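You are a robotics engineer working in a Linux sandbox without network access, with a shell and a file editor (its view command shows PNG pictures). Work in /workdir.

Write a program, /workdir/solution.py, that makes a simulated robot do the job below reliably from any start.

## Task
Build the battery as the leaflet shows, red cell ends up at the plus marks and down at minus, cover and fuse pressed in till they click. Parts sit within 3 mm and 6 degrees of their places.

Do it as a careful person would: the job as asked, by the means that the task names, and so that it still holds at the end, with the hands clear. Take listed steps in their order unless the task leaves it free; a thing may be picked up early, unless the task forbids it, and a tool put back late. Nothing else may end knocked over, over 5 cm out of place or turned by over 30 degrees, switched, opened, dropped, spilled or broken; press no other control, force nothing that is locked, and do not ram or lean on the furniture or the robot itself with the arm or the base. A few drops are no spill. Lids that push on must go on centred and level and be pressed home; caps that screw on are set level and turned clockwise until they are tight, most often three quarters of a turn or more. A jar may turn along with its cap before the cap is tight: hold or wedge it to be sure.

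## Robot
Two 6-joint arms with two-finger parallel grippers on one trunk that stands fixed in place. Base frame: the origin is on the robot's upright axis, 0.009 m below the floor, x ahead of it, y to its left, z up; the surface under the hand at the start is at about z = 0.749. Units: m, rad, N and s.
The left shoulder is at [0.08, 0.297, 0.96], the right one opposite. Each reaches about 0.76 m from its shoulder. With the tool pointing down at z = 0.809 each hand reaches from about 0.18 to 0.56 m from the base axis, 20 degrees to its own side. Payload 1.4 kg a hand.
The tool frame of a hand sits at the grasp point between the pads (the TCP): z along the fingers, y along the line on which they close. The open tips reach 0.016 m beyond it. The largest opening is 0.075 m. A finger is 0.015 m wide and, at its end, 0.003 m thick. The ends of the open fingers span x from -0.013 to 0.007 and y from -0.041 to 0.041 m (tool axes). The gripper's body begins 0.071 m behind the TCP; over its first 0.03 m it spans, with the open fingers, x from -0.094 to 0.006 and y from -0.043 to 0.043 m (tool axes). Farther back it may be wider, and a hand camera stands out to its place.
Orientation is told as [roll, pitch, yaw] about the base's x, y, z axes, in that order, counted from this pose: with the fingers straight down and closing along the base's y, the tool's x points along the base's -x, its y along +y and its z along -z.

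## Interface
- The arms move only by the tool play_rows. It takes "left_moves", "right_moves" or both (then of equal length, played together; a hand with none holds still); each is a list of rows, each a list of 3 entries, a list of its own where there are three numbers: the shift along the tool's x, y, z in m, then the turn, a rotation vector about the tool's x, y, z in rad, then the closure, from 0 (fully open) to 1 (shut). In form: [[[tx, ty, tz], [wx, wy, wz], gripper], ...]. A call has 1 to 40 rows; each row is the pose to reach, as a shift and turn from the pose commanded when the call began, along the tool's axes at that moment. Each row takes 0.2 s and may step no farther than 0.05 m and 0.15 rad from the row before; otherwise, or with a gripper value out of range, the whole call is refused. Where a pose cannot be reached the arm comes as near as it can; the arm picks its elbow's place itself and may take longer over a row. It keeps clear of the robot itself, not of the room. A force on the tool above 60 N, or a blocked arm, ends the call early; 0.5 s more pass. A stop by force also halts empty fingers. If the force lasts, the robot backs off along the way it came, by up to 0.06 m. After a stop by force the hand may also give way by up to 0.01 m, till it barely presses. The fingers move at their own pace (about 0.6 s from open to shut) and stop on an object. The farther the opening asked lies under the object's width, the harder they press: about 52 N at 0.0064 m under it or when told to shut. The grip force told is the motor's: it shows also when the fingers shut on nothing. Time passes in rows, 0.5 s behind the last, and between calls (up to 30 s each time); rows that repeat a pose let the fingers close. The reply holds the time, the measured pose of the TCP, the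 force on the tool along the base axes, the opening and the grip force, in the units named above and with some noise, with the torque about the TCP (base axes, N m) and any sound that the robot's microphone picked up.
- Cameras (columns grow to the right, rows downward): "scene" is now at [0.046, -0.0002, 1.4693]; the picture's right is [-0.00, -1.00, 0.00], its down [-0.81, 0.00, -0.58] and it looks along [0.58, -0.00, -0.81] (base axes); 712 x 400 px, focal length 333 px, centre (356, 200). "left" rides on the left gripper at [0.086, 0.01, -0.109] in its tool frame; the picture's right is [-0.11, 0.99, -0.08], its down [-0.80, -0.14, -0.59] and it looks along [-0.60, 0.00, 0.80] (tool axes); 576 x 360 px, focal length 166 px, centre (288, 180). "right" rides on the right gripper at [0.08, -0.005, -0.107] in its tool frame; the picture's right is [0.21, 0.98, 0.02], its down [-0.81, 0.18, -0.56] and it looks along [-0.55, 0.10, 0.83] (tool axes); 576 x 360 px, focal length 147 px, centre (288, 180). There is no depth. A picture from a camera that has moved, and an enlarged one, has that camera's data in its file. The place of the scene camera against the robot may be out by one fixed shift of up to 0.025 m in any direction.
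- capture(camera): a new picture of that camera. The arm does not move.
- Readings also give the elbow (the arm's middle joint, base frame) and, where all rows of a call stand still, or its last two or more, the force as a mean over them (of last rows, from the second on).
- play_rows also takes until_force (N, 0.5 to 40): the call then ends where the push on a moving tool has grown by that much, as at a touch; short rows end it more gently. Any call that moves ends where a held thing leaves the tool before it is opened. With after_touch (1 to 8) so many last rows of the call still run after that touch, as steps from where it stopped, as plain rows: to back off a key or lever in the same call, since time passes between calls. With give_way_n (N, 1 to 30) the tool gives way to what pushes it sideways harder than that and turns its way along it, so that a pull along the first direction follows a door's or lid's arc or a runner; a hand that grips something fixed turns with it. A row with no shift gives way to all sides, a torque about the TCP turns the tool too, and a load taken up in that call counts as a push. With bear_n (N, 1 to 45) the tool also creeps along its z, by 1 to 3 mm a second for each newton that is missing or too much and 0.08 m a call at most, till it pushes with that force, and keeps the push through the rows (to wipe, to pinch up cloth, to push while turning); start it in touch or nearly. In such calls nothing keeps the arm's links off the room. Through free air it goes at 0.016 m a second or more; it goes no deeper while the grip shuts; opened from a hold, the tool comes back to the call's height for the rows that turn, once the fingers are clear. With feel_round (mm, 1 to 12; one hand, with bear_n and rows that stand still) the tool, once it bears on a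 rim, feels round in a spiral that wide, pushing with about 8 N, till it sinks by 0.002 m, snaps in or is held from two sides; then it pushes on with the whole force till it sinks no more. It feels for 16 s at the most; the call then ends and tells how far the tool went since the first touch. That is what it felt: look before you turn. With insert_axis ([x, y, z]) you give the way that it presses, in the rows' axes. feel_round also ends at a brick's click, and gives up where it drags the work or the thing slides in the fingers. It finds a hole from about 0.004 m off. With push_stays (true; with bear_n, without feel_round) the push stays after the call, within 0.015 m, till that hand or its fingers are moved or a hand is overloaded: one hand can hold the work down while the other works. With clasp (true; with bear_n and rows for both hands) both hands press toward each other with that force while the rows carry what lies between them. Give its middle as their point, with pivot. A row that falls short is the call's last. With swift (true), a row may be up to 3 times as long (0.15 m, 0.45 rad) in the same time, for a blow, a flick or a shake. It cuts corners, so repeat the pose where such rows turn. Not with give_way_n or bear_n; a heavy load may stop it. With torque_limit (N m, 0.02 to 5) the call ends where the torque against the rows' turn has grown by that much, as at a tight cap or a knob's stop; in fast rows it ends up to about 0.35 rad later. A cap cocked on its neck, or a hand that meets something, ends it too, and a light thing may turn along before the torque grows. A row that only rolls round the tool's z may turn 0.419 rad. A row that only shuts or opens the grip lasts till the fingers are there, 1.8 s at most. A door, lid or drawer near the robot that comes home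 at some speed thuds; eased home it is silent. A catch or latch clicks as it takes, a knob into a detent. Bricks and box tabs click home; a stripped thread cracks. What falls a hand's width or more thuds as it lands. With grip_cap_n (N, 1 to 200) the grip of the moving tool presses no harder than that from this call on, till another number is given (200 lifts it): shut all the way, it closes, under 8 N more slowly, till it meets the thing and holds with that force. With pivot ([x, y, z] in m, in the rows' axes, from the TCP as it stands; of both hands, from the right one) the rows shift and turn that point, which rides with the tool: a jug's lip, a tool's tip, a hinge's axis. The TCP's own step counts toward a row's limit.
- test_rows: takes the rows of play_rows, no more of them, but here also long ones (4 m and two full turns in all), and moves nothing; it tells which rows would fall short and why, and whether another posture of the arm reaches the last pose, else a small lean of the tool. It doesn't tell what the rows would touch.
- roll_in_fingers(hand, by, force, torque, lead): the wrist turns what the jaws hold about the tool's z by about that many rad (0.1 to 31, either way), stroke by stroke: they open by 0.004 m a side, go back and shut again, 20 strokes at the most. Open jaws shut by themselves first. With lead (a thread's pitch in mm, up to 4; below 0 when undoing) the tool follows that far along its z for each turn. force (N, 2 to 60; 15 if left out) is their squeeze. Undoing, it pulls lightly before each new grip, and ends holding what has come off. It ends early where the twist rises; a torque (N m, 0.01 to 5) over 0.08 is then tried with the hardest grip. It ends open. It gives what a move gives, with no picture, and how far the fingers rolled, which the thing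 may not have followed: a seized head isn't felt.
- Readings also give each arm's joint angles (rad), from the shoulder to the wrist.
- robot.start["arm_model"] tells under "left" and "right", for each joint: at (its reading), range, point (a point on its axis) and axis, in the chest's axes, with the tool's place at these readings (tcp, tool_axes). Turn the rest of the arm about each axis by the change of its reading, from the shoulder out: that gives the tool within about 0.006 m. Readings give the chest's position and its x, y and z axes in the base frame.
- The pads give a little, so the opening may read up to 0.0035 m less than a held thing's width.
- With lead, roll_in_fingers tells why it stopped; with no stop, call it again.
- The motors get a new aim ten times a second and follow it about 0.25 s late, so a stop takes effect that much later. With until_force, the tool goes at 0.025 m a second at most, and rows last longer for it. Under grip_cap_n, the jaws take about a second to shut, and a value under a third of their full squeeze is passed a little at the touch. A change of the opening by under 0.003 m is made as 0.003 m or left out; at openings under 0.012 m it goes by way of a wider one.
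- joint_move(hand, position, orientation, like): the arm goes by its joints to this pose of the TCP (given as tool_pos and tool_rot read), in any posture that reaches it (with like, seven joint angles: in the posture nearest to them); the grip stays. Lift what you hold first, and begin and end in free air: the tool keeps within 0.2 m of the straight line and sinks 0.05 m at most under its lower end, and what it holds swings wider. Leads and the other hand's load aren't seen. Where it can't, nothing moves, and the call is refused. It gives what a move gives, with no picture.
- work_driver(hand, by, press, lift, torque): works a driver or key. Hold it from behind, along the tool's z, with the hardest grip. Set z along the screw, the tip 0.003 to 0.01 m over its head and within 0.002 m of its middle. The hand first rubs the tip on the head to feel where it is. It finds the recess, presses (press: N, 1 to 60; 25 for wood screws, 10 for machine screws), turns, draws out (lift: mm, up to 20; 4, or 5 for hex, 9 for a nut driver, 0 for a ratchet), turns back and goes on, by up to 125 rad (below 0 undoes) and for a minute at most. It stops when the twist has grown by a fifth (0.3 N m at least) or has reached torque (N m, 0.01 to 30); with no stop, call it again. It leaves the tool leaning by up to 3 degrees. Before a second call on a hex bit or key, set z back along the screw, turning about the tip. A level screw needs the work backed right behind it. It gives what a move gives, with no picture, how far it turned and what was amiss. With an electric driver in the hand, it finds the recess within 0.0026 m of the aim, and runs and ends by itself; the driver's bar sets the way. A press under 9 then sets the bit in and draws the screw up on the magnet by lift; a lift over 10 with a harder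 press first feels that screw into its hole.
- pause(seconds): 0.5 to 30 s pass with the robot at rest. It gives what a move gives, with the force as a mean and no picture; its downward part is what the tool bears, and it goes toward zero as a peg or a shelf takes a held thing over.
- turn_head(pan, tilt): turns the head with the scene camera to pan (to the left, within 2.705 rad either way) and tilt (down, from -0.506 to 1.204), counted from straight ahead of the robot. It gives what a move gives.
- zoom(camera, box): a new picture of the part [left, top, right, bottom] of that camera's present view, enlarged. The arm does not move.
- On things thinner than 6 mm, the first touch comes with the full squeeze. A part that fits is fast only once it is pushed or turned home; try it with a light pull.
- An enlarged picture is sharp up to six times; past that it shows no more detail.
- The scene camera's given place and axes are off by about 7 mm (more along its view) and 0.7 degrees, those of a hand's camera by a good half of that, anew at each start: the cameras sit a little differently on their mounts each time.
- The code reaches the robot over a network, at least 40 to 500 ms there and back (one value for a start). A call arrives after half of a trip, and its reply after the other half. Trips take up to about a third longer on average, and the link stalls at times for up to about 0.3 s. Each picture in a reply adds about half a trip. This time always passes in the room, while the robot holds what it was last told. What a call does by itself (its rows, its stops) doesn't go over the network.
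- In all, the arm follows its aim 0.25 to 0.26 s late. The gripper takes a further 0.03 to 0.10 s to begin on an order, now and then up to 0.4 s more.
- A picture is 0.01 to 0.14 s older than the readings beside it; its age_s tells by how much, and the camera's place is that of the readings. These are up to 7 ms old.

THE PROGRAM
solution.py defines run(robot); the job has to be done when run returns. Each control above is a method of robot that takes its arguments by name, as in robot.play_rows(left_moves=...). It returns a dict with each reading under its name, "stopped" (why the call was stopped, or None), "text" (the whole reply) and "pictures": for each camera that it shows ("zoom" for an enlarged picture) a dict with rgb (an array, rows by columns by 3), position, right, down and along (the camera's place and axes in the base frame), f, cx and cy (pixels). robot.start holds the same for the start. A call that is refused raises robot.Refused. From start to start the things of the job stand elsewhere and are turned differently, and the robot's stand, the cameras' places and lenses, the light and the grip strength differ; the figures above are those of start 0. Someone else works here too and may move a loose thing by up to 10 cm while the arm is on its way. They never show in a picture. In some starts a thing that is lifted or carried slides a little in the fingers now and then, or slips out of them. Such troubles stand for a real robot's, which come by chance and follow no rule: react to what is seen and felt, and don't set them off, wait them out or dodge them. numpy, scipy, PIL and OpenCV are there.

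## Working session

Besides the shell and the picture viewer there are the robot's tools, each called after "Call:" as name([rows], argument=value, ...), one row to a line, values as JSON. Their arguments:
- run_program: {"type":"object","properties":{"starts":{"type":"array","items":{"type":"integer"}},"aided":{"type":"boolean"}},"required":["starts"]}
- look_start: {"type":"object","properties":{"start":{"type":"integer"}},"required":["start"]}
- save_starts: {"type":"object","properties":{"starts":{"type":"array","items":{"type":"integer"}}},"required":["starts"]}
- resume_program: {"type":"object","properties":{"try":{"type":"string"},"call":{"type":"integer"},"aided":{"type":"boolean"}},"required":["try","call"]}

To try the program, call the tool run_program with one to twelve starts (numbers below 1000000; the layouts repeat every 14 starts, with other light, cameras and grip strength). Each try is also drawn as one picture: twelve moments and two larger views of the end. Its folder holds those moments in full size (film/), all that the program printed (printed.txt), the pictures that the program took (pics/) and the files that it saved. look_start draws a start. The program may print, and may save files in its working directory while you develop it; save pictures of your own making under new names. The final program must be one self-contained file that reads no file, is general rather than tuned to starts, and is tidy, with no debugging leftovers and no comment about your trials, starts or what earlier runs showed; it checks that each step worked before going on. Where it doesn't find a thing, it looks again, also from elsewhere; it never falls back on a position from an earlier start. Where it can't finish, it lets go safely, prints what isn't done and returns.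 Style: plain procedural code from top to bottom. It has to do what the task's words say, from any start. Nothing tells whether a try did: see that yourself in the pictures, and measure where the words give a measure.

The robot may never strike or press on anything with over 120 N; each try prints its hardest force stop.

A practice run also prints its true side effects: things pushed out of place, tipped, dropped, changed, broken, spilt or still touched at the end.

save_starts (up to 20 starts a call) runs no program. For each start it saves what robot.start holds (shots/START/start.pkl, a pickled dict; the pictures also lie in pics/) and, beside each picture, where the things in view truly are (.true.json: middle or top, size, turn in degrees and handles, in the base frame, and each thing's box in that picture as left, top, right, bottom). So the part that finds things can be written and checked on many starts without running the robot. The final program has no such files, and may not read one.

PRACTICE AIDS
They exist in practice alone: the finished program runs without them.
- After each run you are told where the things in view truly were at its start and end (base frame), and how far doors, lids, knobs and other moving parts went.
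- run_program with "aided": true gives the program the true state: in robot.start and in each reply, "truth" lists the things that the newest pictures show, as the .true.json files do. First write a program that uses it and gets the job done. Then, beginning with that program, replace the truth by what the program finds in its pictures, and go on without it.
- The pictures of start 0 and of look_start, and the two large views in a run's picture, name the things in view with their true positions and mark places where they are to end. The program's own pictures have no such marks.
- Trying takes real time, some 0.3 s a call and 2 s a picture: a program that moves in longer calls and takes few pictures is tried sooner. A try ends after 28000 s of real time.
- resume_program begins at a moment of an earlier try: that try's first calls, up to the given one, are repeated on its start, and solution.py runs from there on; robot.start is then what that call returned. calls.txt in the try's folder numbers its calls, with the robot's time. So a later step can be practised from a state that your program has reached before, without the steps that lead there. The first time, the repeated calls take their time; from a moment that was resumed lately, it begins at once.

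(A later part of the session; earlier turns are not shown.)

```bash
cd /workdir && ls -la . src dev runs
```

```text
.:
total 10452
drwxr-xr-x  9 agent agent    4096 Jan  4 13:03 .
drwxr-xr-x 22 root  root     4096 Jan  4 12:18 ..
drwxr-xr-x  2 agent agent    4096 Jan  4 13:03 __pycache__
-rw-r--r--  1 agent agent 1547569 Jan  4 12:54 a.png
-rw-r--r--  1 agent agent 6413918 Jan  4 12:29 all.png
-rw-r--r--  1 agent agent 2650178 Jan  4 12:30 b.png
-rwxr-xr-x  1 agent agent     288 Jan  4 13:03 build.sh
drwxr-xr-x  2 agent agent    4096 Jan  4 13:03 dev
-rw-r--r--  1 agent agent     457 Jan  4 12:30 mont.py
drwxr-xr-x  2 agent agent    4096 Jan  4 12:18 pics
drwxr-xr-x 11 agent agent    4096 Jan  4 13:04 runs
drwxr-xr-x 56 agent agent    4096 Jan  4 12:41 shots
-rw-r--r--  1 agent agent   25976 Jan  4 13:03 solution.py
drwxr-xr-x  2 agent agent    4096 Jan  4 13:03 src
drwxr-xr-x  3 agent agent    4096 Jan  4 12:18 start0
-rw-r--r--  1 agent agent     504 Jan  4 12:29 summ.py
-rw-r--r--  1 agent agent     804 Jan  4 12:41 summ2.py

dev:
total 140
drwxr-xr-x 2 agent agent  4096 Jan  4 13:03 .
drwxr-xr-x 9 agent agent  4096 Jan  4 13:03 ..
-rw-r--r-- 1 agent agent 34984 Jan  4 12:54 cal1.pkl
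-rw-r--r-- 1 agent agent  2533 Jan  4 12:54 cal1.py
-rw-r--r-- 1 agent agent  2618 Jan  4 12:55 cal2.py
-rw-r--r-- 1 agent agent  1250 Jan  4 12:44 e1.py
-rw-r--r-- 1 agent agent  1496 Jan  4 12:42 e1run.py
-rw-r--r-- 1 agent agent  2174 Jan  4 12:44 e2run.py
-rw-r--r-- 1 agent agent  2788 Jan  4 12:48 e3run.py
-rw-r--r-- 1 agent agent  1735 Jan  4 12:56 e4run.py
-rw-r--r-- 1 agent agent   436 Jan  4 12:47 fr.py
-rw-r--r-- 1 agent agent   647 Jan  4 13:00 fr2.py
-rw-r--r-- 1 agent agent   679 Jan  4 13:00 fr3.py
-rw-r--r-- 1 agent agent  1030 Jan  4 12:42 geo.py
-rw-r--r-- 1 agent agent  3096 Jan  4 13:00 kin.py
-rw-r--r-- 1 agent agent   637 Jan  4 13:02 kp.py
-rw-r--r-- 1 agent agent  1135 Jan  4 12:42 logger.py
-rw-r--r-- 1 agent agent  1863 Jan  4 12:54 ortho1.py
-rw-r--r-- 1 agent agent 23254 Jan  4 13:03 sol.py
-rw-r--r-- 1 agent agent  1587 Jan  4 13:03 survey.py
-rw-r--r-- 1 agent agent  1014 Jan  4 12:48 util.py
-rw-r--r-- 1 agent agent  3309 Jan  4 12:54 vis0.py

runs:
total 44
drwxr-xr-x 11 agent agent 4096 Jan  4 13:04 .
drwxr-xr-x  9 agent agent 4096 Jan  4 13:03 ..
drwxr-xr-x  4 agent agent 4096 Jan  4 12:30 002_start0
drwxr-xr-x  4 agent agent 4096 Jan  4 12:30 002_start6
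drwxr-xr-x  4 agent agent 4096 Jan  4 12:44 005_start6
drwxr-xr-x  4 agent agent 4096 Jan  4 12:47 006_start6
drwxr-xr-x  4 agent agent 4096 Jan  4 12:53 007_start6
drwxr-xr-x  4 agent agent 4096 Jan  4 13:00 008_start16
drwxr-xr-x  4 agent agent 4096 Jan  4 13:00 008_start6
drwxr-xr-x  4 agent agent 4096 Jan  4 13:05 009_start13
drwxr-xr-x  4 agent agent 4096 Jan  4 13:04 009_start4

src:
total 36
drwxr-xr-x 2 agent agent 4096 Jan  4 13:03 .
drwxr-xr-x 9 agent agent 4096 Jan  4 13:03 ..
-rw-r--r-- 1 agent agent 5244 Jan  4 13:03 1_geometry.py
-rw-r--r-- 1 agent agent 6896 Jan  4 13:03 2_motion.py
-rw-r--r-- 1 agent agent 7180 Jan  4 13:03 3_vision.py
-rw-r--r-- 1 agent agent 3934 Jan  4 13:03 4_calib.py
```

```bash
cd /workdir && cat src/1_geometry.py src/2_motion.py
```

```text
"""Builds the e-bike battery of the leaflet: ten cells, spacer, contact board, cover and fuse.

The kit board is drawn into easy reach by its handles and pushed back at the end. Its printed label
serves to calibrate the cameras and the arms. Every part is measured before it is taken, again in the
fingers, and once more in its place.

Shapes of the kit are given in its own millimetres and scaled by what is measured; all else is in
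metres and radians in the base frame. A pose is a pair (position, rotation matrix).
"""
import itertools

import cv2
import numpy as np
from scipy.optimize import least_squares
from scipy.spatial.transform import Rotation

# ---------------------------------------------------------------- the robot

SIDE = {"left": 1.0, "right": -1.0}
OTHER = {"left": "right", "right": "left"}
UP = np.array([0.0, 0.0, 1.0])
DOWN = np.diag([-1.0, 1.0, -1.0])
UPPER_ARM, FOREARM, WRIST, CRANK = 0.264, 0.2523, 0.074, 0.2402
WRIST_IN_TOOL = np.array([-0.044, 0.0, -0.1663])
JOINT_LOW = np.array([-2.5, -1.5, 0.6, -1.48, -1.45, -1.98])
JOINT_HIGH = np.array([2.5, 2.0, 2.9, 1.48, 1.45, 1.98])
JOINT_STIFFNESS = np.array([80.0, 80.0, 80.0, 10.0, 10.0, 10.0])
FULL_OPENING = 0.075
TIP = np.array([0.0, 0.0, 0.016])

ARM = {}    # for each hand: its aim, its readings and its calibration
KIT = {}    # the board's pose and scale, the scene camera, and what is known of the parts


# ---------------------------------------------------------------- geometry

def rx(a):
    c, s = np.cos(a), np.sin(a)
    return np.array([[1, 0, 0], [0, c, -s], [0, s, c]])


def ry(a):
    c, s = np.cos(a), np.sin(a)
    return np.array([[c, 0, s], [0, 1, 0], [-s, 0, c]])


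def rz(a):
    c, s = np.cos(a), np.sin(a)
    return np.array([[c, -s, 0], [s, c, 0], [0, 0, 1]])


def turn(vector):
    return cv2.Rodrigues(np.array(vector, float))[0]


def turn_vector(R):
    return Rotation.from_matrix(R).as_rotvec()


def norm(v):
    return float(np.linalg.norm(v))


def unit(v):
    return np.asarray(v, float) / max(norm(v), 1e-12)


def wrap(a, period=2 * np.pi):
    return (a + period / 2) % period - period / 2


def heading(v):
    return np.arctan2(v[1], v[0])


def compose(a, b):
    return a[0] + a[1] @ b[0], a[1] @ b[1]


def invert(a):
    return -a[1].T @ a[0], a[1].T


def shifted(pose, by):
    return pose[0] + by, pose[1]


def between(a, b, t):
    return a[0] + t * (b[0] - a[0]), a[1] @ turn(t * turn_vector(a[1].T @ b[1]))


def tool_axes(bearing, lean=0.0, roll=0.0):
    """Fingers down, leaning so that they point toward the bearing, and rolled about their own line."""
    return rz(bearing) @ ry(-lean) @ rz(roll) @ DOWN


def shoulder(hand):
    return np.array([0.06, 0.3 * SIDE[hand], 0.96])


def forward(hand, q):
    a, b, c = q[1], q[1] + q[2] - CRANK, q[1] + q[2] + q[3]
    out = 0.02 + UPPER_ARM * np.sin(a) + FOREARM * np.sin(b) + WRIST * np.sin(c)
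    up = UPPER_ARM * np.cos(a) + FOREARM * np.cos(b) + WRIST * np.cos(c)
    R = rz(q[0]) @ ry(c) @ rx(q[4]) @ rz(q[5])
    return shoulder(hand) + rz(q[0]) @ [out, 0, up] - R @ WRIST_IN_TOOL, R


def inverse(hand, pose):
    """Joint angles for a pose; beyond the reach they come out with a straight elbow."""
    w = pose[0] + pose[1] @ WRIST_IN_TOOL - shoulder(hand)
    bearing = heading(w)
    M = rz(-bearing) @ pose[1]
    c = np.arctan2(M[0, 2], M[2, 2]) % (2 * np.pi)
    M = ry(-c) @ M
    out, up = np.hypot(w[0], w[1]) - 0.02 - WRIST * np.sin(c), w[2] - WRIST * np.cos(c)
    bend = np.arccos(np.clip((out ** 2 + up ** 2 - UPPER_ARM ** 2 - FOREARM ** 2) / (2 * UPPER_ARM * FOREARM), -1, 1))
    a = np.arctan2(out, up) - np.arctan2(FOREARM * np.sin(bend), UPPER_ARM + FOREARM * np.cos(bend))
    return np.array([bearing, a, bend + CRANK, c - a - bend - CRANK,
                     np.arctan2(-M[1, 2], M[2, 2]), np.arctan2(-M[0, 1], M[0, 0])])


def joint_margin(q):
    return min((q - JOINT_LOW).min(), (JOINT_HIGH - q).min())


def jacobian(hand, q, point=(0, 0, 0)):
    """Shift of a point given in the tool frame, and turn of the tool, for each joint (6 x 6)."""
    p, R = forward(hand, q)
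    columns = []
    for d in np.eye(6) * 1e-5:
        p1, R1 = forward(hand, q + d)
        W = R1 @ R.T
        columns.append(np.r_[p1 - p + (R1 - R) @ point, W[2, 1], W[0, 2], W[1, 0]] / 1e-5)
    return np.array(columns).T


def weight_torques(q):
    c = q[1] + q[2] + q[3]
    hand = 0.5 * (ry(c) @ rx(q[4]))[:, 2]
    pitch = 0.96 * np.sin(c) + hand[0]
    elbow = pitch + 4.9 * np.sin(q[1] + q[2] - CRANK)
    return np.array([0, elbow + 8.2 * np.sin(q[1]), elbow, pitch, -hand[1] * np.cos(c), 0])


def joint_error(terms, q):
    """How far the links lie from the motors' readings: zero offsets, give under weight, and play."""
    load = weight_torques(q)
    return terms[0] + terms[1] * load + terms[2] * np.tanh(load / 0.05)


def true_pose(hand, q=None):
    arm = ARM[hand]
    q = arm["q"] if q is None else q
    return forward(hand, q + joint_error(arm["terms"], q) + arm["local"])


def motor_angles(hand, pose):
    arm = ARM[hand]
    q = inverse(hand, pose) - arm["local"]
    return q - joint_error(arm["terms"], q - arm["terms"][0])


def reachable(hand, pose):
    return joint_margin(motor_angles(hand, pose)) > 0


# ---------------------------------------------------------------- moving

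def take_readings(reply):
    for hand, arm in ARM.items():
        R = Rotation.from_euler("xyz", reply[hand + "_tool_rot"]).as_matrix() @ DOWN
        arm["q"] = inverse(hand, (np.array(reply[hand + "_tool_pos"]), R))
        arm["width"] = reply[hand + "_width"]
        arm["force"] = np.array(reply[hand + "_wrist_force"])


def set_up(robot):
    KIT.clear()
    for hand in SIDE:
        model, picture = robot.start["arm_model"][hand], robot.start["pictures"][hand]
        pose = np.add(model["tcp"], robot.start["chest position"]), Rotation.from_matrix(model["tool_axes"]).as_matrix().T
        ARM[hand] = {"aim": inverse(hand, pose), "opening": FULL_OPENING, "f": picture["f"],
                     "mount": compose(invert(pose), camera_pose(picture)), "mount_error": np.zeros(6),
                     "terms": np.zeros((3, 6)), "local": np.zeros(6), "moves": np.zeros(6),
                     "lag": np.array([0.006, 0.003, 0.0175, 0.02, 0.018, 0.0145]),
                     "sag": np.array([0, 0.004, 0.003, 0, 0, 0])}
    take_readings(robot.start)


def joint_lag(hand, q):
    """How far friction keeps each joint behind its aim."""
    return ARM[hand]["lag"] + [0, 0.0027 * abs(weight_torques(q)[1]), 0, 0, 0, 0]


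def renew_aim(robot, hand):
    """Gives the arm an absolute aim, from which the relative rows can be counted."""
    arm = ARM[hand]
    for rise in (0.0, 0.01, 0.03):
        p, R = shifted(forward(hand, np.clip(arm["q"] - arm["sag"], JOINT_LOW - 0.04, JOINT_HIGH + 0.04)), rise * UP)
        try:
            reply = robot.joint_move(hand=hand, position=p.tolist(),
                                     orientation=Rotation.from_matrix(R @ DOWN).as_euler("xyz").tolist())
        except robot.Refused:
            continue
        arm["aim"] = inverse(hand, (p, R))
        return take_readings(reply)
    arm["aim"] = arm["q"] - arm["sag"]


def play(robot, aims):
    """Plays a list of joint aims for one or both hands. Returns the reply's text, or None after a stop."""
    poses = {hand: [forward(hand, ARM[hand]["aim"])] for hand in aims}
    for row in zip(*aims.values()):
        ends = {hand: (poses[hand][-1], forward(hand, np.clip(q, JOINT_LOW - [0, 0, 0.15, 0.045, 0.07, 0.07], JOINT_HIGH + 0.045)))
                for hand, q in zip(aims, row)}
        n = 1 + int(max(max(norm(b[0] - a[0]) / 0.049, norm(turn_vector(a[1].T @ b[1])) / 0.148) for a, b in ends.values()))
        for hand, (a, b) in ends.items():
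            poses[hand] += [between(a, b, (i + 1) / n) for i in range(n)]
    text = ""
    for first in range(0, len(next(iter(poses.values()))) - 1, 40):
        moves = {}
        for hand, path in poses.items():
            closure = float(np.clip(1 - ARM[hand]["opening"] / FULL_OPENING, 0, 1))
            part = path[first + 1:first + 41]
            steps = [compose(invert(path[first]), pose) for pose in part]
            moves[hand + "_moves"] = [[p.tolist(), turn_vector(R).tolist(), closure] for p, R in steps]
            ARM[hand]["aim"] = inverse(hand, part[-1])
        reply = robot.play_rows(**moves)
        take_readings(reply)
        text += reply["text"]
        if reply["stopped"]:
            print("A move was stopped:", reply["stopped"])
            for hand in aims:
                renew_aim(robot, hand)
            return None
    return text


def lead_friction(hand, path):
    """Aims that make the joints follow the path in spite of their friction, and each joint's last way."""
    arm = ARM[hand]
    path = np.array(path)
    ways, aims = np.zeros_like(path), path.copy()
    for j, least in enumerate((0.0015, 0.004, 0.004, 0.003, 0.003, 0.003)):
        way, mark = 0.0, path[0, j]
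        for k in range(1, len(path)):
            if way * (path[k, j] - mark) > 0:
                mark = path[k, j]
            else:
                ahead = path[k:, j] - mark
                far = ahead[np.abs(ahead) > least]
                if len(far) and np.sign(far[0]) != way and np.abs(ahead[:2]).max() > least:
                    way = np.sign(far[0])
                    aims[k, j] = mark + way * max(abs(ahead[0]), min(1.5 * (way * ahead).max(), 3 * least))
            ways[k, j] = way
    ways[0] = ways[1]
    aims = [q + way * joint_lag(hand, q) - arm["sag"] for q, way in zip([*aims, path[-1]], [*ways, ways[-1]])]
    return aims + aims[-1:], ways[-1]


def glide(robot, routes, speed=0.2, free=True):
    """Takes one or both hands smoothly along lists of motor angles. In free air the friction is learnt."""
    routes = {hand: np.array([ARM[hand]["q"], *route]) for hand, route in routes.items()}
    lengths = {}
    for hand, route in routes.items():
        poses = [forward(hand, q) for q in route]
        lengths[hand] = np.cumsum([0] + [max(norm(b[0] - a[0]), 0.33 * norm(turn_vector(a[1].T @ b[1])), 1e-6)
                                         for a, b in zip(poses, poses[1:])])
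    n = 1 + int(max(s[-1] for s in lengths.values()) / (0.2 * speed))
    pace = np.ones(n) if n < 2 else np.r_[0.5, np.ones(n - 1), 0.6, 0.25]
    share = np.r_[0, np.cumsum(pace) / pace.sum()]
    aims, ways, paths = {}, {}, {}
    for hand, route in routes.items():
        paths[hand] = np.array([np.interp(share * lengths[hand][-1], lengths[hand], column) for column in route.T]).T
        aims[hand], ways[hand] = lead_friction(hand, paths[hand])
    if play(robot, aims) is None:
        return False
    for hand, path in paths.items():
        arm = ARM[hand]
        ran = free & (np.abs(path[-1] - path[max(0, len(path) - 5)]) > 0.02)
        error = np.clip(arm["q"] - path[-1], -0.012, 0.012) * ran * np.maximum(0.07, 1 / (arm["moves"] + 3))
        arm["lag"] -= error * ways[hand]
        arm["sag"] += error * [0.3, 1, 1, 0.7, 0.3, 0.3]
        arm["moves"] += ran
        print("glide", hand, ((arm["q"] - path[-1]) * 1000).round(), ((forward(hand, arm["q"])[0] - forward(hand, path[-1])[0]) * 1000).round(1), ways[hand], arm["force"], arm["width"])  # DEV
    return True


def straight(hand, poses):
    """Motor angles along straight lines from the present pose through the given ones."""
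    route = []
    for a, b in zip([true_pose(hand), *poses], poses):
        n = 1 + int(max(norm(b[0] - a[0]) / 0.02, norm(turn_vector(a[1].T @ b[1])) / 0.15))
        route += [np.clip(motor_angles(hand, between(a, b, (i + 1) / n)), JOINT_LOW, JOINT_HIGH) for i in range(n)]
    return route


def move(robot, hand, *poses, speed=0.1, free=True):
    return glide(robot, {hand: straight(hand, poses)}, speed, free)


def set_opening(robot, hand, opening):
    ARM[hand]["opening"] = opening
    play(robot, {hand: [ARM[hand]["aim"]] * 3})
    return ARM[hand]["width"]


def rest_angles(hand):
    return motor_angles(hand, (np.array([0.24, 0.42 * SIDE[hand], 0.98]), tool_axes(0.55 * SIDE[hand], 0.1)))
```

```bash
cd /workdir && cat src/3_vision.py src/4_calib.py dev/survey.py dev/logger.py dev/util.py build.sh
```

```text
# ---------------------------------------------------------------- cameras and edges

def camera_pose(picture):
    axes = np.c_[picture["right"], picture["down"], picture["along"]]
    return np.array(picture["position"], float), Rotation.from_matrix(axes).as_matrix()


def nudged(pose, x):
    """The pose shifted by x[:3] and turned about itself by x[3:6]."""
    return pose[0] + x[:3], turn(x[3:6]) @ pose[1]


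def hand_camera(hand, pose):
    return compose(pose, nudged(ARM[hand]["mount"], ARM[hand]["mount_error"]))


def project(view, points):
    d = (np.asarray(points, float) - view["pose"][0]) @ view["pose"][1]
    return view["centre"] + view["f"] * d[..., :2] / np.maximum(d[..., 2:], 1e-4)


def on_level(view, pixels, z):
    """Where the rays of these pixels meet the height z."""
    flat = (np.asarray(pixels, float) - view["centre"]) / view["f"]
    rays = np.concatenate([flat, np.ones_like(flat[..., :1])], -1) @ view["pose"][1].T
    return view["pose"][0] + rays * (z - view["pose"][0][2]) / np.minimum(rays[..., 2:], -1e-3)


def as_view(picture, camera):
    """A picture with the best known pose of its camera."""
    view = {"camera": camera, "f": picture["f"], "centre": np.array([picture["cx"], picture["cy"]]),
            "image": cv2.GaussianBlur(picture["rgb"].astype(np.float32), (0, 0), 0.8)}
    if camera == "scene":
        view["pose"] = KIT.setdefault("camera", camera_pose(picture))
    else:
        view["q"] = ARM[camera]["q"] = inverse(camera, compose(camera_pose(picture), invert(ARM[camera]["mount"])))
        view["pose"] = hand_camera(camera, true_pose(camera))
    return view


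def whole_view(camera, pose=None):
    if camera == "scene":
        return {"pose": KIT["camera"], "f": KIT["f"], "centre": np.array([356.0, 200.0])}
    return {"pose": hand_camera(camera, pose or true_pose(camera)), "f": ARM[camera]["f"], "centre": np.array([288.0, 180.0])}


def look(robot, camera, points):
    """An enlarged picture that holds the given points."""
    view = whole_view(camera)
    size = 2 * view["centre"]
    pixels = np.clip(project(view, points), 0, size)
    half = size / 2 * min(1.0, max(1 / 6, *(np.ptp(pixels, axis=0) / size)))
    middle = np.clip((pixels.min(0) + pixels.max(0)) / 2, half, size - half)
    box = [int(round(c)) for c in (*(middle - half), *(middle + half))]
    return as_view(robot.zoom(camera=camera, box=box)["pictures"]["zoom"], camera)


def sample(image, pixels):
    at = (pixels - 0.5).astype(np.float32)
    return cv2.remap(image, at[..., 0], at[..., 1], cv2.INTER_LINEAR, borderMode=cv2.BORDER_REPLICATE)


def in_picture(view, pixels, border=2):
    return np.all((pixels > border) & (pixels < np.array(view["image"].shape[1::-1]) - border), axis=-1)


# An outline has a row for each of its points: place, direction (the inside is on its left), and how the
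# colour changes from inside to outside (zeros where any change will do).

def circle(x, y, z, radius, n=16, change=(0, 0, 0)):
    a = (np.arange(n) + 0.5) * 2 * np.pi / n
    return np.c_[x + radius * np.cos(a), y + radius * np.sin(a), np.full(n, z), -np.sin(a), np.cos(a), np.zeros(n),
                 np.tile(change, (n, 1))]


def line(a, b, step=4.0, change=(0, 0, 0)):
    a, b = np.array(a, float), np.array(b, float)
    n = max(2, int(norm(b - a) / step))
    return np.c_[a + np.outer((np.arange(n) + 0.5) / n, b - a), np.tile(np.r_[unit(b - a), change], (n, 1))]


def rectangle(x, y, z, dx, dy, step=4.0, change=(0, 0, 0)):
    c = [(x + dx, y - dy, z), (x + dx, y + dy, z), (x - dx, y + dy, z), (x - dx, y - dy, z)]
    return np.vstack([line(c[i], c[(i + 1) % 4], step, change) for i in range(4)])


def at(pose, millimetres):
    """Points given in a part's own millimetres, in the base frame."""
    return pose[0] + KIT["scale"] * np.asarray(millimetres, float) @ pose[1].T


def within(pose, points):
    """Points of the base frame, in a part's own millimetres."""
    return (points - pose[0]) @ pose[1] / KIT["scale"]


def corners(low, high):
    return np.array(list(itertools.product(*zip(low, high))), float)


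def placed(outline, pose):
    return np.c_[at(pose, outline[:, :3]), outline[:, 3:6] @ pose[1].T, outline[:, 6:]]


def find_edges(view, outline, reach):
    """Searches across the outline. Gives the edge pixels, their normals and how well each was seen."""
    pixels = project(view, outline[:, :3])
    along = project(view, outline[:, :3] + 1e-4 * outline[:, 3:6]) - pixels
    along /= np.linalg.norm(along, axis=1, keepdims=True) + 1e-12
    across = np.c_[-along[:, 1], along[:, 0]]
    offsets = np.arange(-reach - 1.5, reach + 1.6, 0.5)
    grid = pixels[:, None] + offsets[None, :, None] * across[:, None]
    profile = sum(sample(view["image"], grid + k * along[:, None]) for k in (-1.2, 0, 1.2)) / 3
    slope, offsets, change = profile[:, 2:] - profile[:, :-2], offsets[1:-1], outline[:, 6:9]
    slope = np.where(change.any(1)[:, None], np.einsum("nok,nk->no", slope, change), np.linalg.norm(slope, axis=2) / 1.7)
    peaks = (slope[:, 1:-1] >= slope[:, :-2]) & (slope[:, 1:-1] > slope[:, 2:])
    score = np.sqrt(np.maximum(slope[:, 1:-1] * peaks - 1.0, 0)) * np.exp(-0.5 * (offsets[1:-1] / (0.8 * reach)) ** 2)
    k, i = score.argmax(1) + 1, np.arange(len(outline))
    a, b, c = slope[i, k - 1], slope[i, k], slope[i, k + 1]
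    found = offsets[k] + 0.25 * np.clip((a - c) / np.minimum(a - 2 * b + c, -1e-6), -1, 1)
    weight = np.clip((b - 1.5) / 5.0, 0, 1) * (score.max(1) > 0) * in_picture(view, pixels)
    return pixels + found[:, None] * across, across, weight


def fit_edges(model, spread, reaches=(6, 4, 3, 2), start=None):
    """Finds the x, expected within spread of zero, at which model(x) lies on the pictures' edges.

    model(x) lists (view, outline, which of its points can be seen). Gives x, its covariance, and the
    share of the points in sight that lie on an edge.
    """
    spread = np.array(spread, float)
    x = np.zeros(len(spread)) if start is None else np.array(start, float)
    for reach in reaches:
        parts = model(x)
        edges = [find_edges(view, outline, reach) for view, outline, _ in parts]
        shown = np.concatenate([seen & in_picture(view, project(view, outline[:, :3])) for view, outline, seen in parts])
        weight = np.concatenate([e[2] for e in edges]) * shown

        def misses(y):
            return np.concatenate([((project(view, outline[:, :3]) - e[0]) * e[1]).sum(1)
                                   for (view, outline, _), e in zip(model(y), edges)])

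        miss = misses(x)
        J = np.stack([(misses(x + d) - miss) / 1e-3 for d in np.diag(spread * 1e-3)], 1)
        step = np.zeros(len(x))
        for width in (1.2, 0.8, 0.5, 0.4, 0.4):
            w = weight / (1 + ((miss + J @ step) / (width * reach)) ** 2) ** 2
            H = J.T @ (J * w[:, None]) + np.eye(len(x))
            step = -np.linalg.solve(H, J.T @ (w * miss) + x / spread)
        x = x + step * spread
    hits = (np.abs(miss + J @ step) < 0.5 * reach) & (weight > 0.2)
    KIT["last_fit"] = (model(x), hits)  # DEV
    return x, np.linalg.inv(H) * np.outer(spread, spread), hits.sum() / max(shown.sum(), 12)


# ---------------------------------------------------------------- the kit board and the calibration

POCKETS = [(u, v) for u in (11, -11) for v in (44, 22, 0, -22, -44)]
LABEL_U, BASE_TOP = -72.0, 26.0
BRIGHTER, DARKER = (0.33, 0.33, 0.33), (-0.33, -0.33, -0.33)
LABEL = np.vstack([circle(LABEL_U + u, v, 0.2, 9.24, 16, (0, 1, 0)) for u, v in POCKETS]
                  + [rectangle(LABEL_U, 0, 0.2, 25, 58, 5, (-1, 0, 0))])
POCKET_RIMS = np.vstack([circle(u, v, BASE_TOP, 10.0, 12, BRIGHTER) for u, v in POCKETS])
BOARD_EDGE = rectangle(0, 0, 0, 140, 300, 10, (0.5, 0, -0.5))
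LANDMARKS = np.vstack([LABEL, POCKET_RIMS, BOARD_EDGE])


def label_guesses(view, board, reach, turns, step):
    """Where the label may be within reach (mm) of its place on the given board: pixels of its corners."""
    u, v = np.meshgrid(np.arange(-reach - 36, reach + 37, step), np.arange(-reach - 70, reach + 71, step), indexing="ij")
    flat = sample(cv2.GaussianBlur(view["image"][..., 1], (0, 0), 0.8), project(view, at(board, np.stack([u + LABEL_U, v, 0 * u], -1))))
    a, b = np.meshgrid(np.arange(-36, 37, step), np.arange(-70, 71, step), indexing="ij")
    guesses = []
    for size, angle in itertools.product((0.92, 0.96, 1.0, 1.04, 1.08), turns):
        s, t = (a * np.cos(angle) + b * np.sin(angle)) / size, (b * np.cos(angle) - a * np.sin(angle)) / size
        white = (np.abs(s) < 25) & (np.abs(t) < 58)
        for pu, pv in POCKETS:
            white &= np.hypot(s - pu, t - pv) > 9.2
        _, score, _, (j, i) = cv2.minMaxLoc(cv2.matchTemplate(flat, cv2.GaussianBlur(white.astype(np.float32), (0, 0), 0.7), cv2.TM_CCOEFF_NORMED))
        middle = np.array([u[i, 0] + 36 + LABEL_U, v[0, j] + 70, 0])
        guesses.append((score, project(view, at(board, middle + size * corners((-25, -58, 0), (25, 58, 0)) @ rz(angle).T))))
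    guesses.sort(key=lambda g: -g[0])
    return [pixels for _, pixels in guesses[:3]]


def locate_camera(view, board, reach=90, turns=np.radians(np.arange(-9, 10, 3))):
    """The camera's pose against the board, from a rough guess: (pose, covariance, share of edges met)."""
    spread = np.array([0.02] * 3 + [0.1] * 3)
    label, outline = at(board, corners((LABEL_U - 25, -58, 0), (LABEL_U + 25, 58, 0))), placed(LANDMARKS, board)
    best = None
    for pixels in label_guesses(view, board, reach, turns, 2.0):
        start = least_squares(lambda x: np.r_[(project(dict(view, pose=nudged(view["pose"], x)), label) - pixels).ravel() / 6,
                                              x / spread], np.zeros(6)).x
        x, cover, share = fit_edges(lambda x: [(dict(view, pose=nudged(view["pose"], x)), outline, True)],
                                    spread, (8, 6, 4, 3, 2, 2), start)
        if best is None or share > best[2]:
            best = nudged(view["pose"], x), cover, share
        if share > 0.6:
            break
    return best


def slid(pose, x):
    """The pose shifted by x[:2] and turned by x[2] on the level."""
    return pose[0] + [x[0], x[1], 0], rz(x[2]) @ pose[1]


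def find_board(robot):
    """Looks for the label anywhere in front of the robot; gives the board's pose or None."""
    guess = KIT["board"]
    view = look(robot, "scene", at(guess, corners((-200, -380, 0), (150, 380, 0))))
    best = 0.3, None
    for pixels in label_guesses(view, guess, 260, np.radians(np.arange(-24, 25, 4)), 2.0):
        points = on_level(view, pixels, guess[0][2])
        R = rz(heading(points[2] - points[0]) - np.pi / 2)
        board = at((points.mean(0), R), (-LABEL_U, 0, 0)), R
        x, _, share = fit_edges(lambda x: [(view, placed(LANDMARKS, shifted(slid(board, x), x[3] * UP)), True)],
                                (0.02, 0.02, 0.05, 0.03), (6, 4, 3, 2, 2))
        if share > best[0]:
            best = share, (on_level(view, project(view, board[0] + [x[0], x[1], x[3]]), guess[0][2]), slid(board, x)[1])
    print("board", best)  # DEV
    return best[1]


def run(robot):
    set_up(robot)
    KIT.update(scale=0.001,board=(np.array([0.55,-0.05,0.755]),np.eye(3)),f=robot.start['pictures']['scene']['f'])
    for h in SIDE: renew_aim(robot,h)
    glide(robot,{h:[rest_angles(h)] for h in SIDE})
    robot.turn_head(pan=-0.1,tilt=0.98)
    as_view(robot.capture(camera='scene')['pictures']['scene'],'scene')
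    B=KIT['board']=find_board(robot)
    for v in (215,0,-215):
        look(robot,'scene',at(B,corners((-200,v-120,0),(150,v+120,40))))
    look(robot,'scene',at(B,corners((170,-180,80),(270,180,300))))
    glide(robot,{h:[motor_angles(h,(np.array([0.23,0.24*SIDE[h],0.87]),tool_axes(0,0.0)))] for h in SIDE})
    for w in (0.075,0.03):
        for h in SIDE: ARM[h]['opening']=w
        play(robot,{h:[ARM[h]['aim']]*3 for h in SIDE})
        for h in SIDE: p,R=true_pose(h); look(robot,h,p+corners((0,-0.06,-0.01),(0,0.06,0.02))@R.T)
    for h in SIDE:
        s=SIDE[h];ARM[h]['opening']=0.075
        for tgt,roll,lean,ht in (((-30,0,0),0,0.5,.2),((-30,0,0),-0.9*s,0.5,.22),((-30,0,0),0.9*s,0.5,.2),((30,190*s,0),0,0.4,.19),((-110,190*s,0),0,0.1,.16)):
            T=at(B,tgt);b=heading(T-shoulder(h));R=tool_axes(b,lean,roll)
            d=R@unit([-0.3,0,1]);cam=T-d*(ht+.04)/-d[2]
            P=(cam-R@ARM[h]['mount'][0],R)
            print(h,P[0],motor_angles(h,P))
            glide(robot,{h:[np.clip(motor_angles(h,P),JOINT_LOW,JOINT_HIGH)]})
            v=look(robot,h,at(B,np.add(tgt,corners((-90,-100,0),(90,100,0)))))
            if tgt[1]==0: print('loc',locate_camera(v,B)[2])
        glide(robot,{h:[rest_angles(h)]})

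# ---- development logging wrapper
import pickle as _pickle, time as _time, traceback as _tb, builtins as _bi
_LOGF = open('log.txt', 'w')
_CALLS = []
def print(*a, **k):
    _bi.print('[%d]' % len(_CALLS), *a, **k, file=_LOGF); _LOGF.flush()
np.set_printoptions(precision=4, suppress=True, linewidth=200)
class _Log:
    def __init__(s, r):
        s._r = r; s.start = r.start; s.Refused = r.Refused; s._f = open('calls.pkl', 'wb'); s._put('start', {}, r.start)
    def _put(s, n, k, r):
        d = {a: b for a, b in r.items() if a != 'pictures'}
        d['pictures'] = {c: {a: b for a, b in p.items() if a != 'rgb'} for c, p in r.get('pictures', {}).items()}
        _pickle.dump((n, k, d, _time.time()), s._f); s._f.flush()
    def __getattr__(s, n):
        def f(**k):
            r = getattr(s._r, n)(**k); _CALLS.append(n); s._put(n, k, r); return r
        return f
_run = run
def run(robot):
    t = _time.time()
    try:
        _run(_Log(robot))
    except Exception:
        print(_tb.format_exc()); _bi.print(_tb.format_exc()[-500:])
    _bi.print('real s', round(_time.time() - t), 'cpu', round(_time.process_time()))
import pickle,glob,json,numpy as np,cv2,os
np.set_printoptions(precision=4,suppress=True,linewidth=200)
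def calls(run):
    f=open(f'{run}/calls.pkl','rb');L=[]
    while True:
        try: L.append(pickle.load(f))
        except EOFError: return L
def pic(run,i):
    f=[g for g in glob.glob(f'{run}/pics/{i:03d}_*.png')][0]
    c=json.load(open(f[:-4]+'.json'))
    c={k:(np.array(v) if isinstance(v,list) else v) for k,v in c.items()}
    c['rgb']=cv2.imread(f)[:,:,::-1].copy()
    return c
def pics(run):
    """my call number -> file"""
    L=calls(run); F=sorted(glob.glob(f'{run}/pics/*.png'),key=lambda f:int(os.path.basename(f).split('_')[0]))
    idx=[i for i,c in enumerate(L) if i>0 and c[2]['pictures']]
    F=F[len(F)-len(idx):] if idx else []
    return dict(zip(idx,F))
_P={}
def pic(run,i):
    if run not in _P: _P[run]=(pics(run),calls(run))
    P,L=_P[run]
    c=dict(list(L[i][2]['pictures'].values())[0]); c['rgb']=cv2.imread(P[i])[:,:,::-1].copy(); c['name']=L[i][1]['camera']
    return c
#!/bin/bash
# build.sh [extra files]: dev build with logger;  build.sh final: clean build
cd /workdir
cat src/*.py > dev/sol.py
if [ "$1" = final ]; then grep -v '# DEV$' dev/sol.py > solution.py; else cat dev/sol.py "$@" dev/logger.py > solution.py; fi
python3 -m py_compile solution.py
```

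```bash
cd /workdir && ls runs/009_start4 runs/009_start4/pics && cat runs/009_start4/log.txt && cat mont.py summ.py
```

```text
runs/009_start4:
calls.pkl
calls.txt
film
film.png
log.txt
pics
printed.txt
solution.py

runs/009_start4/pics:
000_left.json
000_left.png
000_right.json
000_right.png
000_scene.json
000_scene.png
006_scene.json
006_scene.png
007_zoom.json
007_zoom.png
008_zoom.json
008_zoom.png
009_zoom.json
009_zoom.png
010_zoom.json
010_zoom.png
011_zoom.json
011_zoom.png
014_zoom.json
014_zoom.png
015_zoom.json
015_zoom.png
018_zoom.json
018_zoom.png
019_zoom.json
019_zoom.png
021_zoom.json
021_zoom.png
024_zoom.json
024_zoom.png
026_zoom.json
026_zoom.png
029_zoom.json
029_zoom.png
031_zoom.json
031_zoom.png
035_zoom.json
035_zoom.png
038_zoom.json
038_zoom.png
040_zoom.json
040_zoom.png
043_zoom.json
043_zoom.png
045_zoom.json
045_zoom.png
[3] glide left [-4.  2. -5.  0. -2.  0.] [1.3 0.3 0.9] [ 1. -1.  1. -1. -1.  1.] [1.3 0.2 0.4] 0.075
[3] glide right [ 4.  7. -5.  1. 17. -5.] [-0.3 -2.4 -0.3] [-1. -1.  1. -1.  1. -1.] [ 2.2 -0.4  0.9] 0.075
[6] board (np.float64(0.7241379310344828), (array([ 0.5479, -0.0242,  0.755 ]), array([[ 0.9986, -0.052 ,  0.    ],
       [ 0.052 ,  0.9986,  0.    ],
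       [ 0.    ,  0.    ,  1.    ]])))
[11] glide left [-1. -2.  3. -4.  8. -3.] [-0.3 -1.6 -0.3] [-1.  1.  1. -1.  0. -1.] [-0.4  0.   1.4] 0.075
[11] glide right [ -1.  -6.  -2.   5. -12.   4.] [-0.3  1.9  1.7] [ 1.  1.  1. -1. -1.  1.] [ 0.8 -0.8  2.4] 0.075
[17] left [0.4182 0.0363 0.9407] [-0.6362  0.3803  1.5596  0.7017 -0.0086 -0.0157]
[18] glide left [-0.  1.  2.  1. -2.  1.] [-0.5  0.7 -1.2] [-1.  1. -1. -1. -1.  1.] [-2.4  2.6 -1.1] 0.075
[19] loc 0.6468531468531469
[19] left [0.4247 0.0492 0.9427] [-0.689   0.3234  1.6612  0.6581 -0.0339  0.8378]
[20] glide left [-0.  5. -4.  1. -1. -2.] [ 0.6 -0.5 -0.6] [-1. -1.  1. -1. -1.  1.] [ 3.1 -1.5  0.8] 0.075
[21] loc 0.6657060518731989
[21] left [0.4362 0.0201 0.9282] [-0.5592  0.4323  1.5682  0.6418  0.0283 -0.8482]
[22] glide left [ 1.  1. -0. -3.  1.  1.] [ 0.9 -0.1  0. ] [ 1.  1. -1. -1.  1. -1.] [-2.6  2.  -0.7] 0.075
[23] loc 0.7671232876712328
[23] left [0.4977 0.178  0.9185] [-0.2726  0.5197  1.4194  0.8026 -0.0066 -0.0155]
[24] glide left [ 2.  4. -2.  5.  1.  1.] [-0.6  1.1 -1.4] [ 1.  1. -1.  1. -1.  1.] [-4.3  1.6 -1.5] 0.075
[25] left [0.4369 0.1488 0.8561] [-0.3804  0.6652  1.4193  0.9571 -0.0017 -0.0166]
[26] glide left [ 1. -3.  8. -3.  6. -6.] [-1.6 -0.3 -0.8] [-1.  1.  1.  1.  1.  0.] [-0.1 -0.1  1.8] 0.075
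[28] glide left [-1. -1.  2.  3. -7. 18.] [-1.9  0.8 -0.1] [ 1. -1.  1.  1.  0.  1.] [2.9 0.4 0.1] 0.075
[28] right [ 0.416  -0.0809  0.9429] [0.5531 0.2769 1.6895 0.6751 0.0065 0.0119]
[29] glide right [ 0. -3.  3. -1. -1.  2.] [-0.7  0.1  0.4] [ 1.  1. -1. -1.  1. -1.] [-2.3 -1.2 -1.2] 0.0743
[30] loc 0.7480719794344473
[30] right [ 0.4207 -0.0916  0.9453] [ 0.6168  0.2246  1.778   0.6402  0.037  -0.8322]
[31] glide right [-2.  0. -1.  1. -2.  1.] [ 0.4 -0.6  0.2] [ 1. -1.  1. -1.  1. -1.] [2.7 1.6 0. ] 0.0743
[32] loc 0.8734177215189873
[32] right [ 0.4338 -0.0681  0.9291] [ 0.468   0.3237  1.7158  0.6032 -0.0343  0.8372]
[33] glide right [-1.  1.  1.  1. -2. -2.] [-0.4 -0.4 -0.7] [-1.  1. -1. -1. -1.  1.] [-2.5 -1.3  0.4] 0.0743
[34] loc 0.8397932816537468
[34] right [ 0.5187 -0.2186  0.9205] [0.1761 0.5665 1.3392 0.836  0.0045 0.0106]
[35] glide right [-2.  3. -0. -1. -1.  3.] [ 0.3 -0.6 -1.3] [-1.  1. -1.  1.  1. -1.] [-4.1 -1.1  0. ] 0.0743
[36] right [ 0.4608 -0.2117  0.8575] [0.2159 0.681  1.3868 0.9737 0.0012 0.0116]
[37] glide right [ 0.  3.  1.  5. -4.  3.] [-2.   0.4 -1.2] [1. 1. 1. 1. 0. 0.] [-0.4 -0.7  0.5] 0.0743
[39] glide right [ 1. -2.  1.  1. 17. -1.] [-1.9 -1.9  0.1] [-1. -1.  1.  1.  0. -1.] [ 2.5 -1.1  0.6] 0.0743
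import sys
from PIL import Image
# usage: mont.py out cols scale files...
out,cols,sc=sys.argv[1],int(sys.argv[2]),float(sys.argv[3])
ims=[Image.open(f).convert('RGB') for f in sys.argv[4:]]
ims=[i.resize((int(i.width*sc),int(i.height*sc)),Image.LANCZOS) for i in ims]
w=max(i.width for i in ims);h=max(i.height for i in ims)
W=Image.new('RGB',(w*cols,h*((len(ims)+cols-1)//cols)))
for k,i in enumerate(ims): W.paste(i,(w*(k%cols),h*(k//cols)))
W.save(out)
import json,glob,pickle,sys
for s in map(int,sys.argv[1:]):
    T={}
    for c in ['scene','left','right']:
        for t in json.load(open(f'shots/{s}/pics/000_{c}.true.json'))['things']:
            T[(t['name'],tuple(t['centre']))]=t
    d=pickle.load(open(f'shots/{s}/start.pkl','rb'))
    print('==',s,d['left_tool_pos'],d['right_tool_pos'],d['head pan, tilt'])
    for k,t in sorted(T.items()):
        print('  ',t['name'],t['centre'],t.get('size'),t.get('yaw'),t.get('tilt'),t.get('foot_top_z'))
```

```bash
cd /workdir && python3 mont.py a.png 2 1 runs/009_start4/pics/00{6_scene,7_zoom,8_zoom,9_zoom}.png runs/009_start4/pics/01{0,1}_zoom.png && python3 mont.py b.png 3 1 runs/009_start4/pics/0{14,15,18,19,21,24,26,29,31,35,38,40}_zoom.png
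```

```text
(no output)
```

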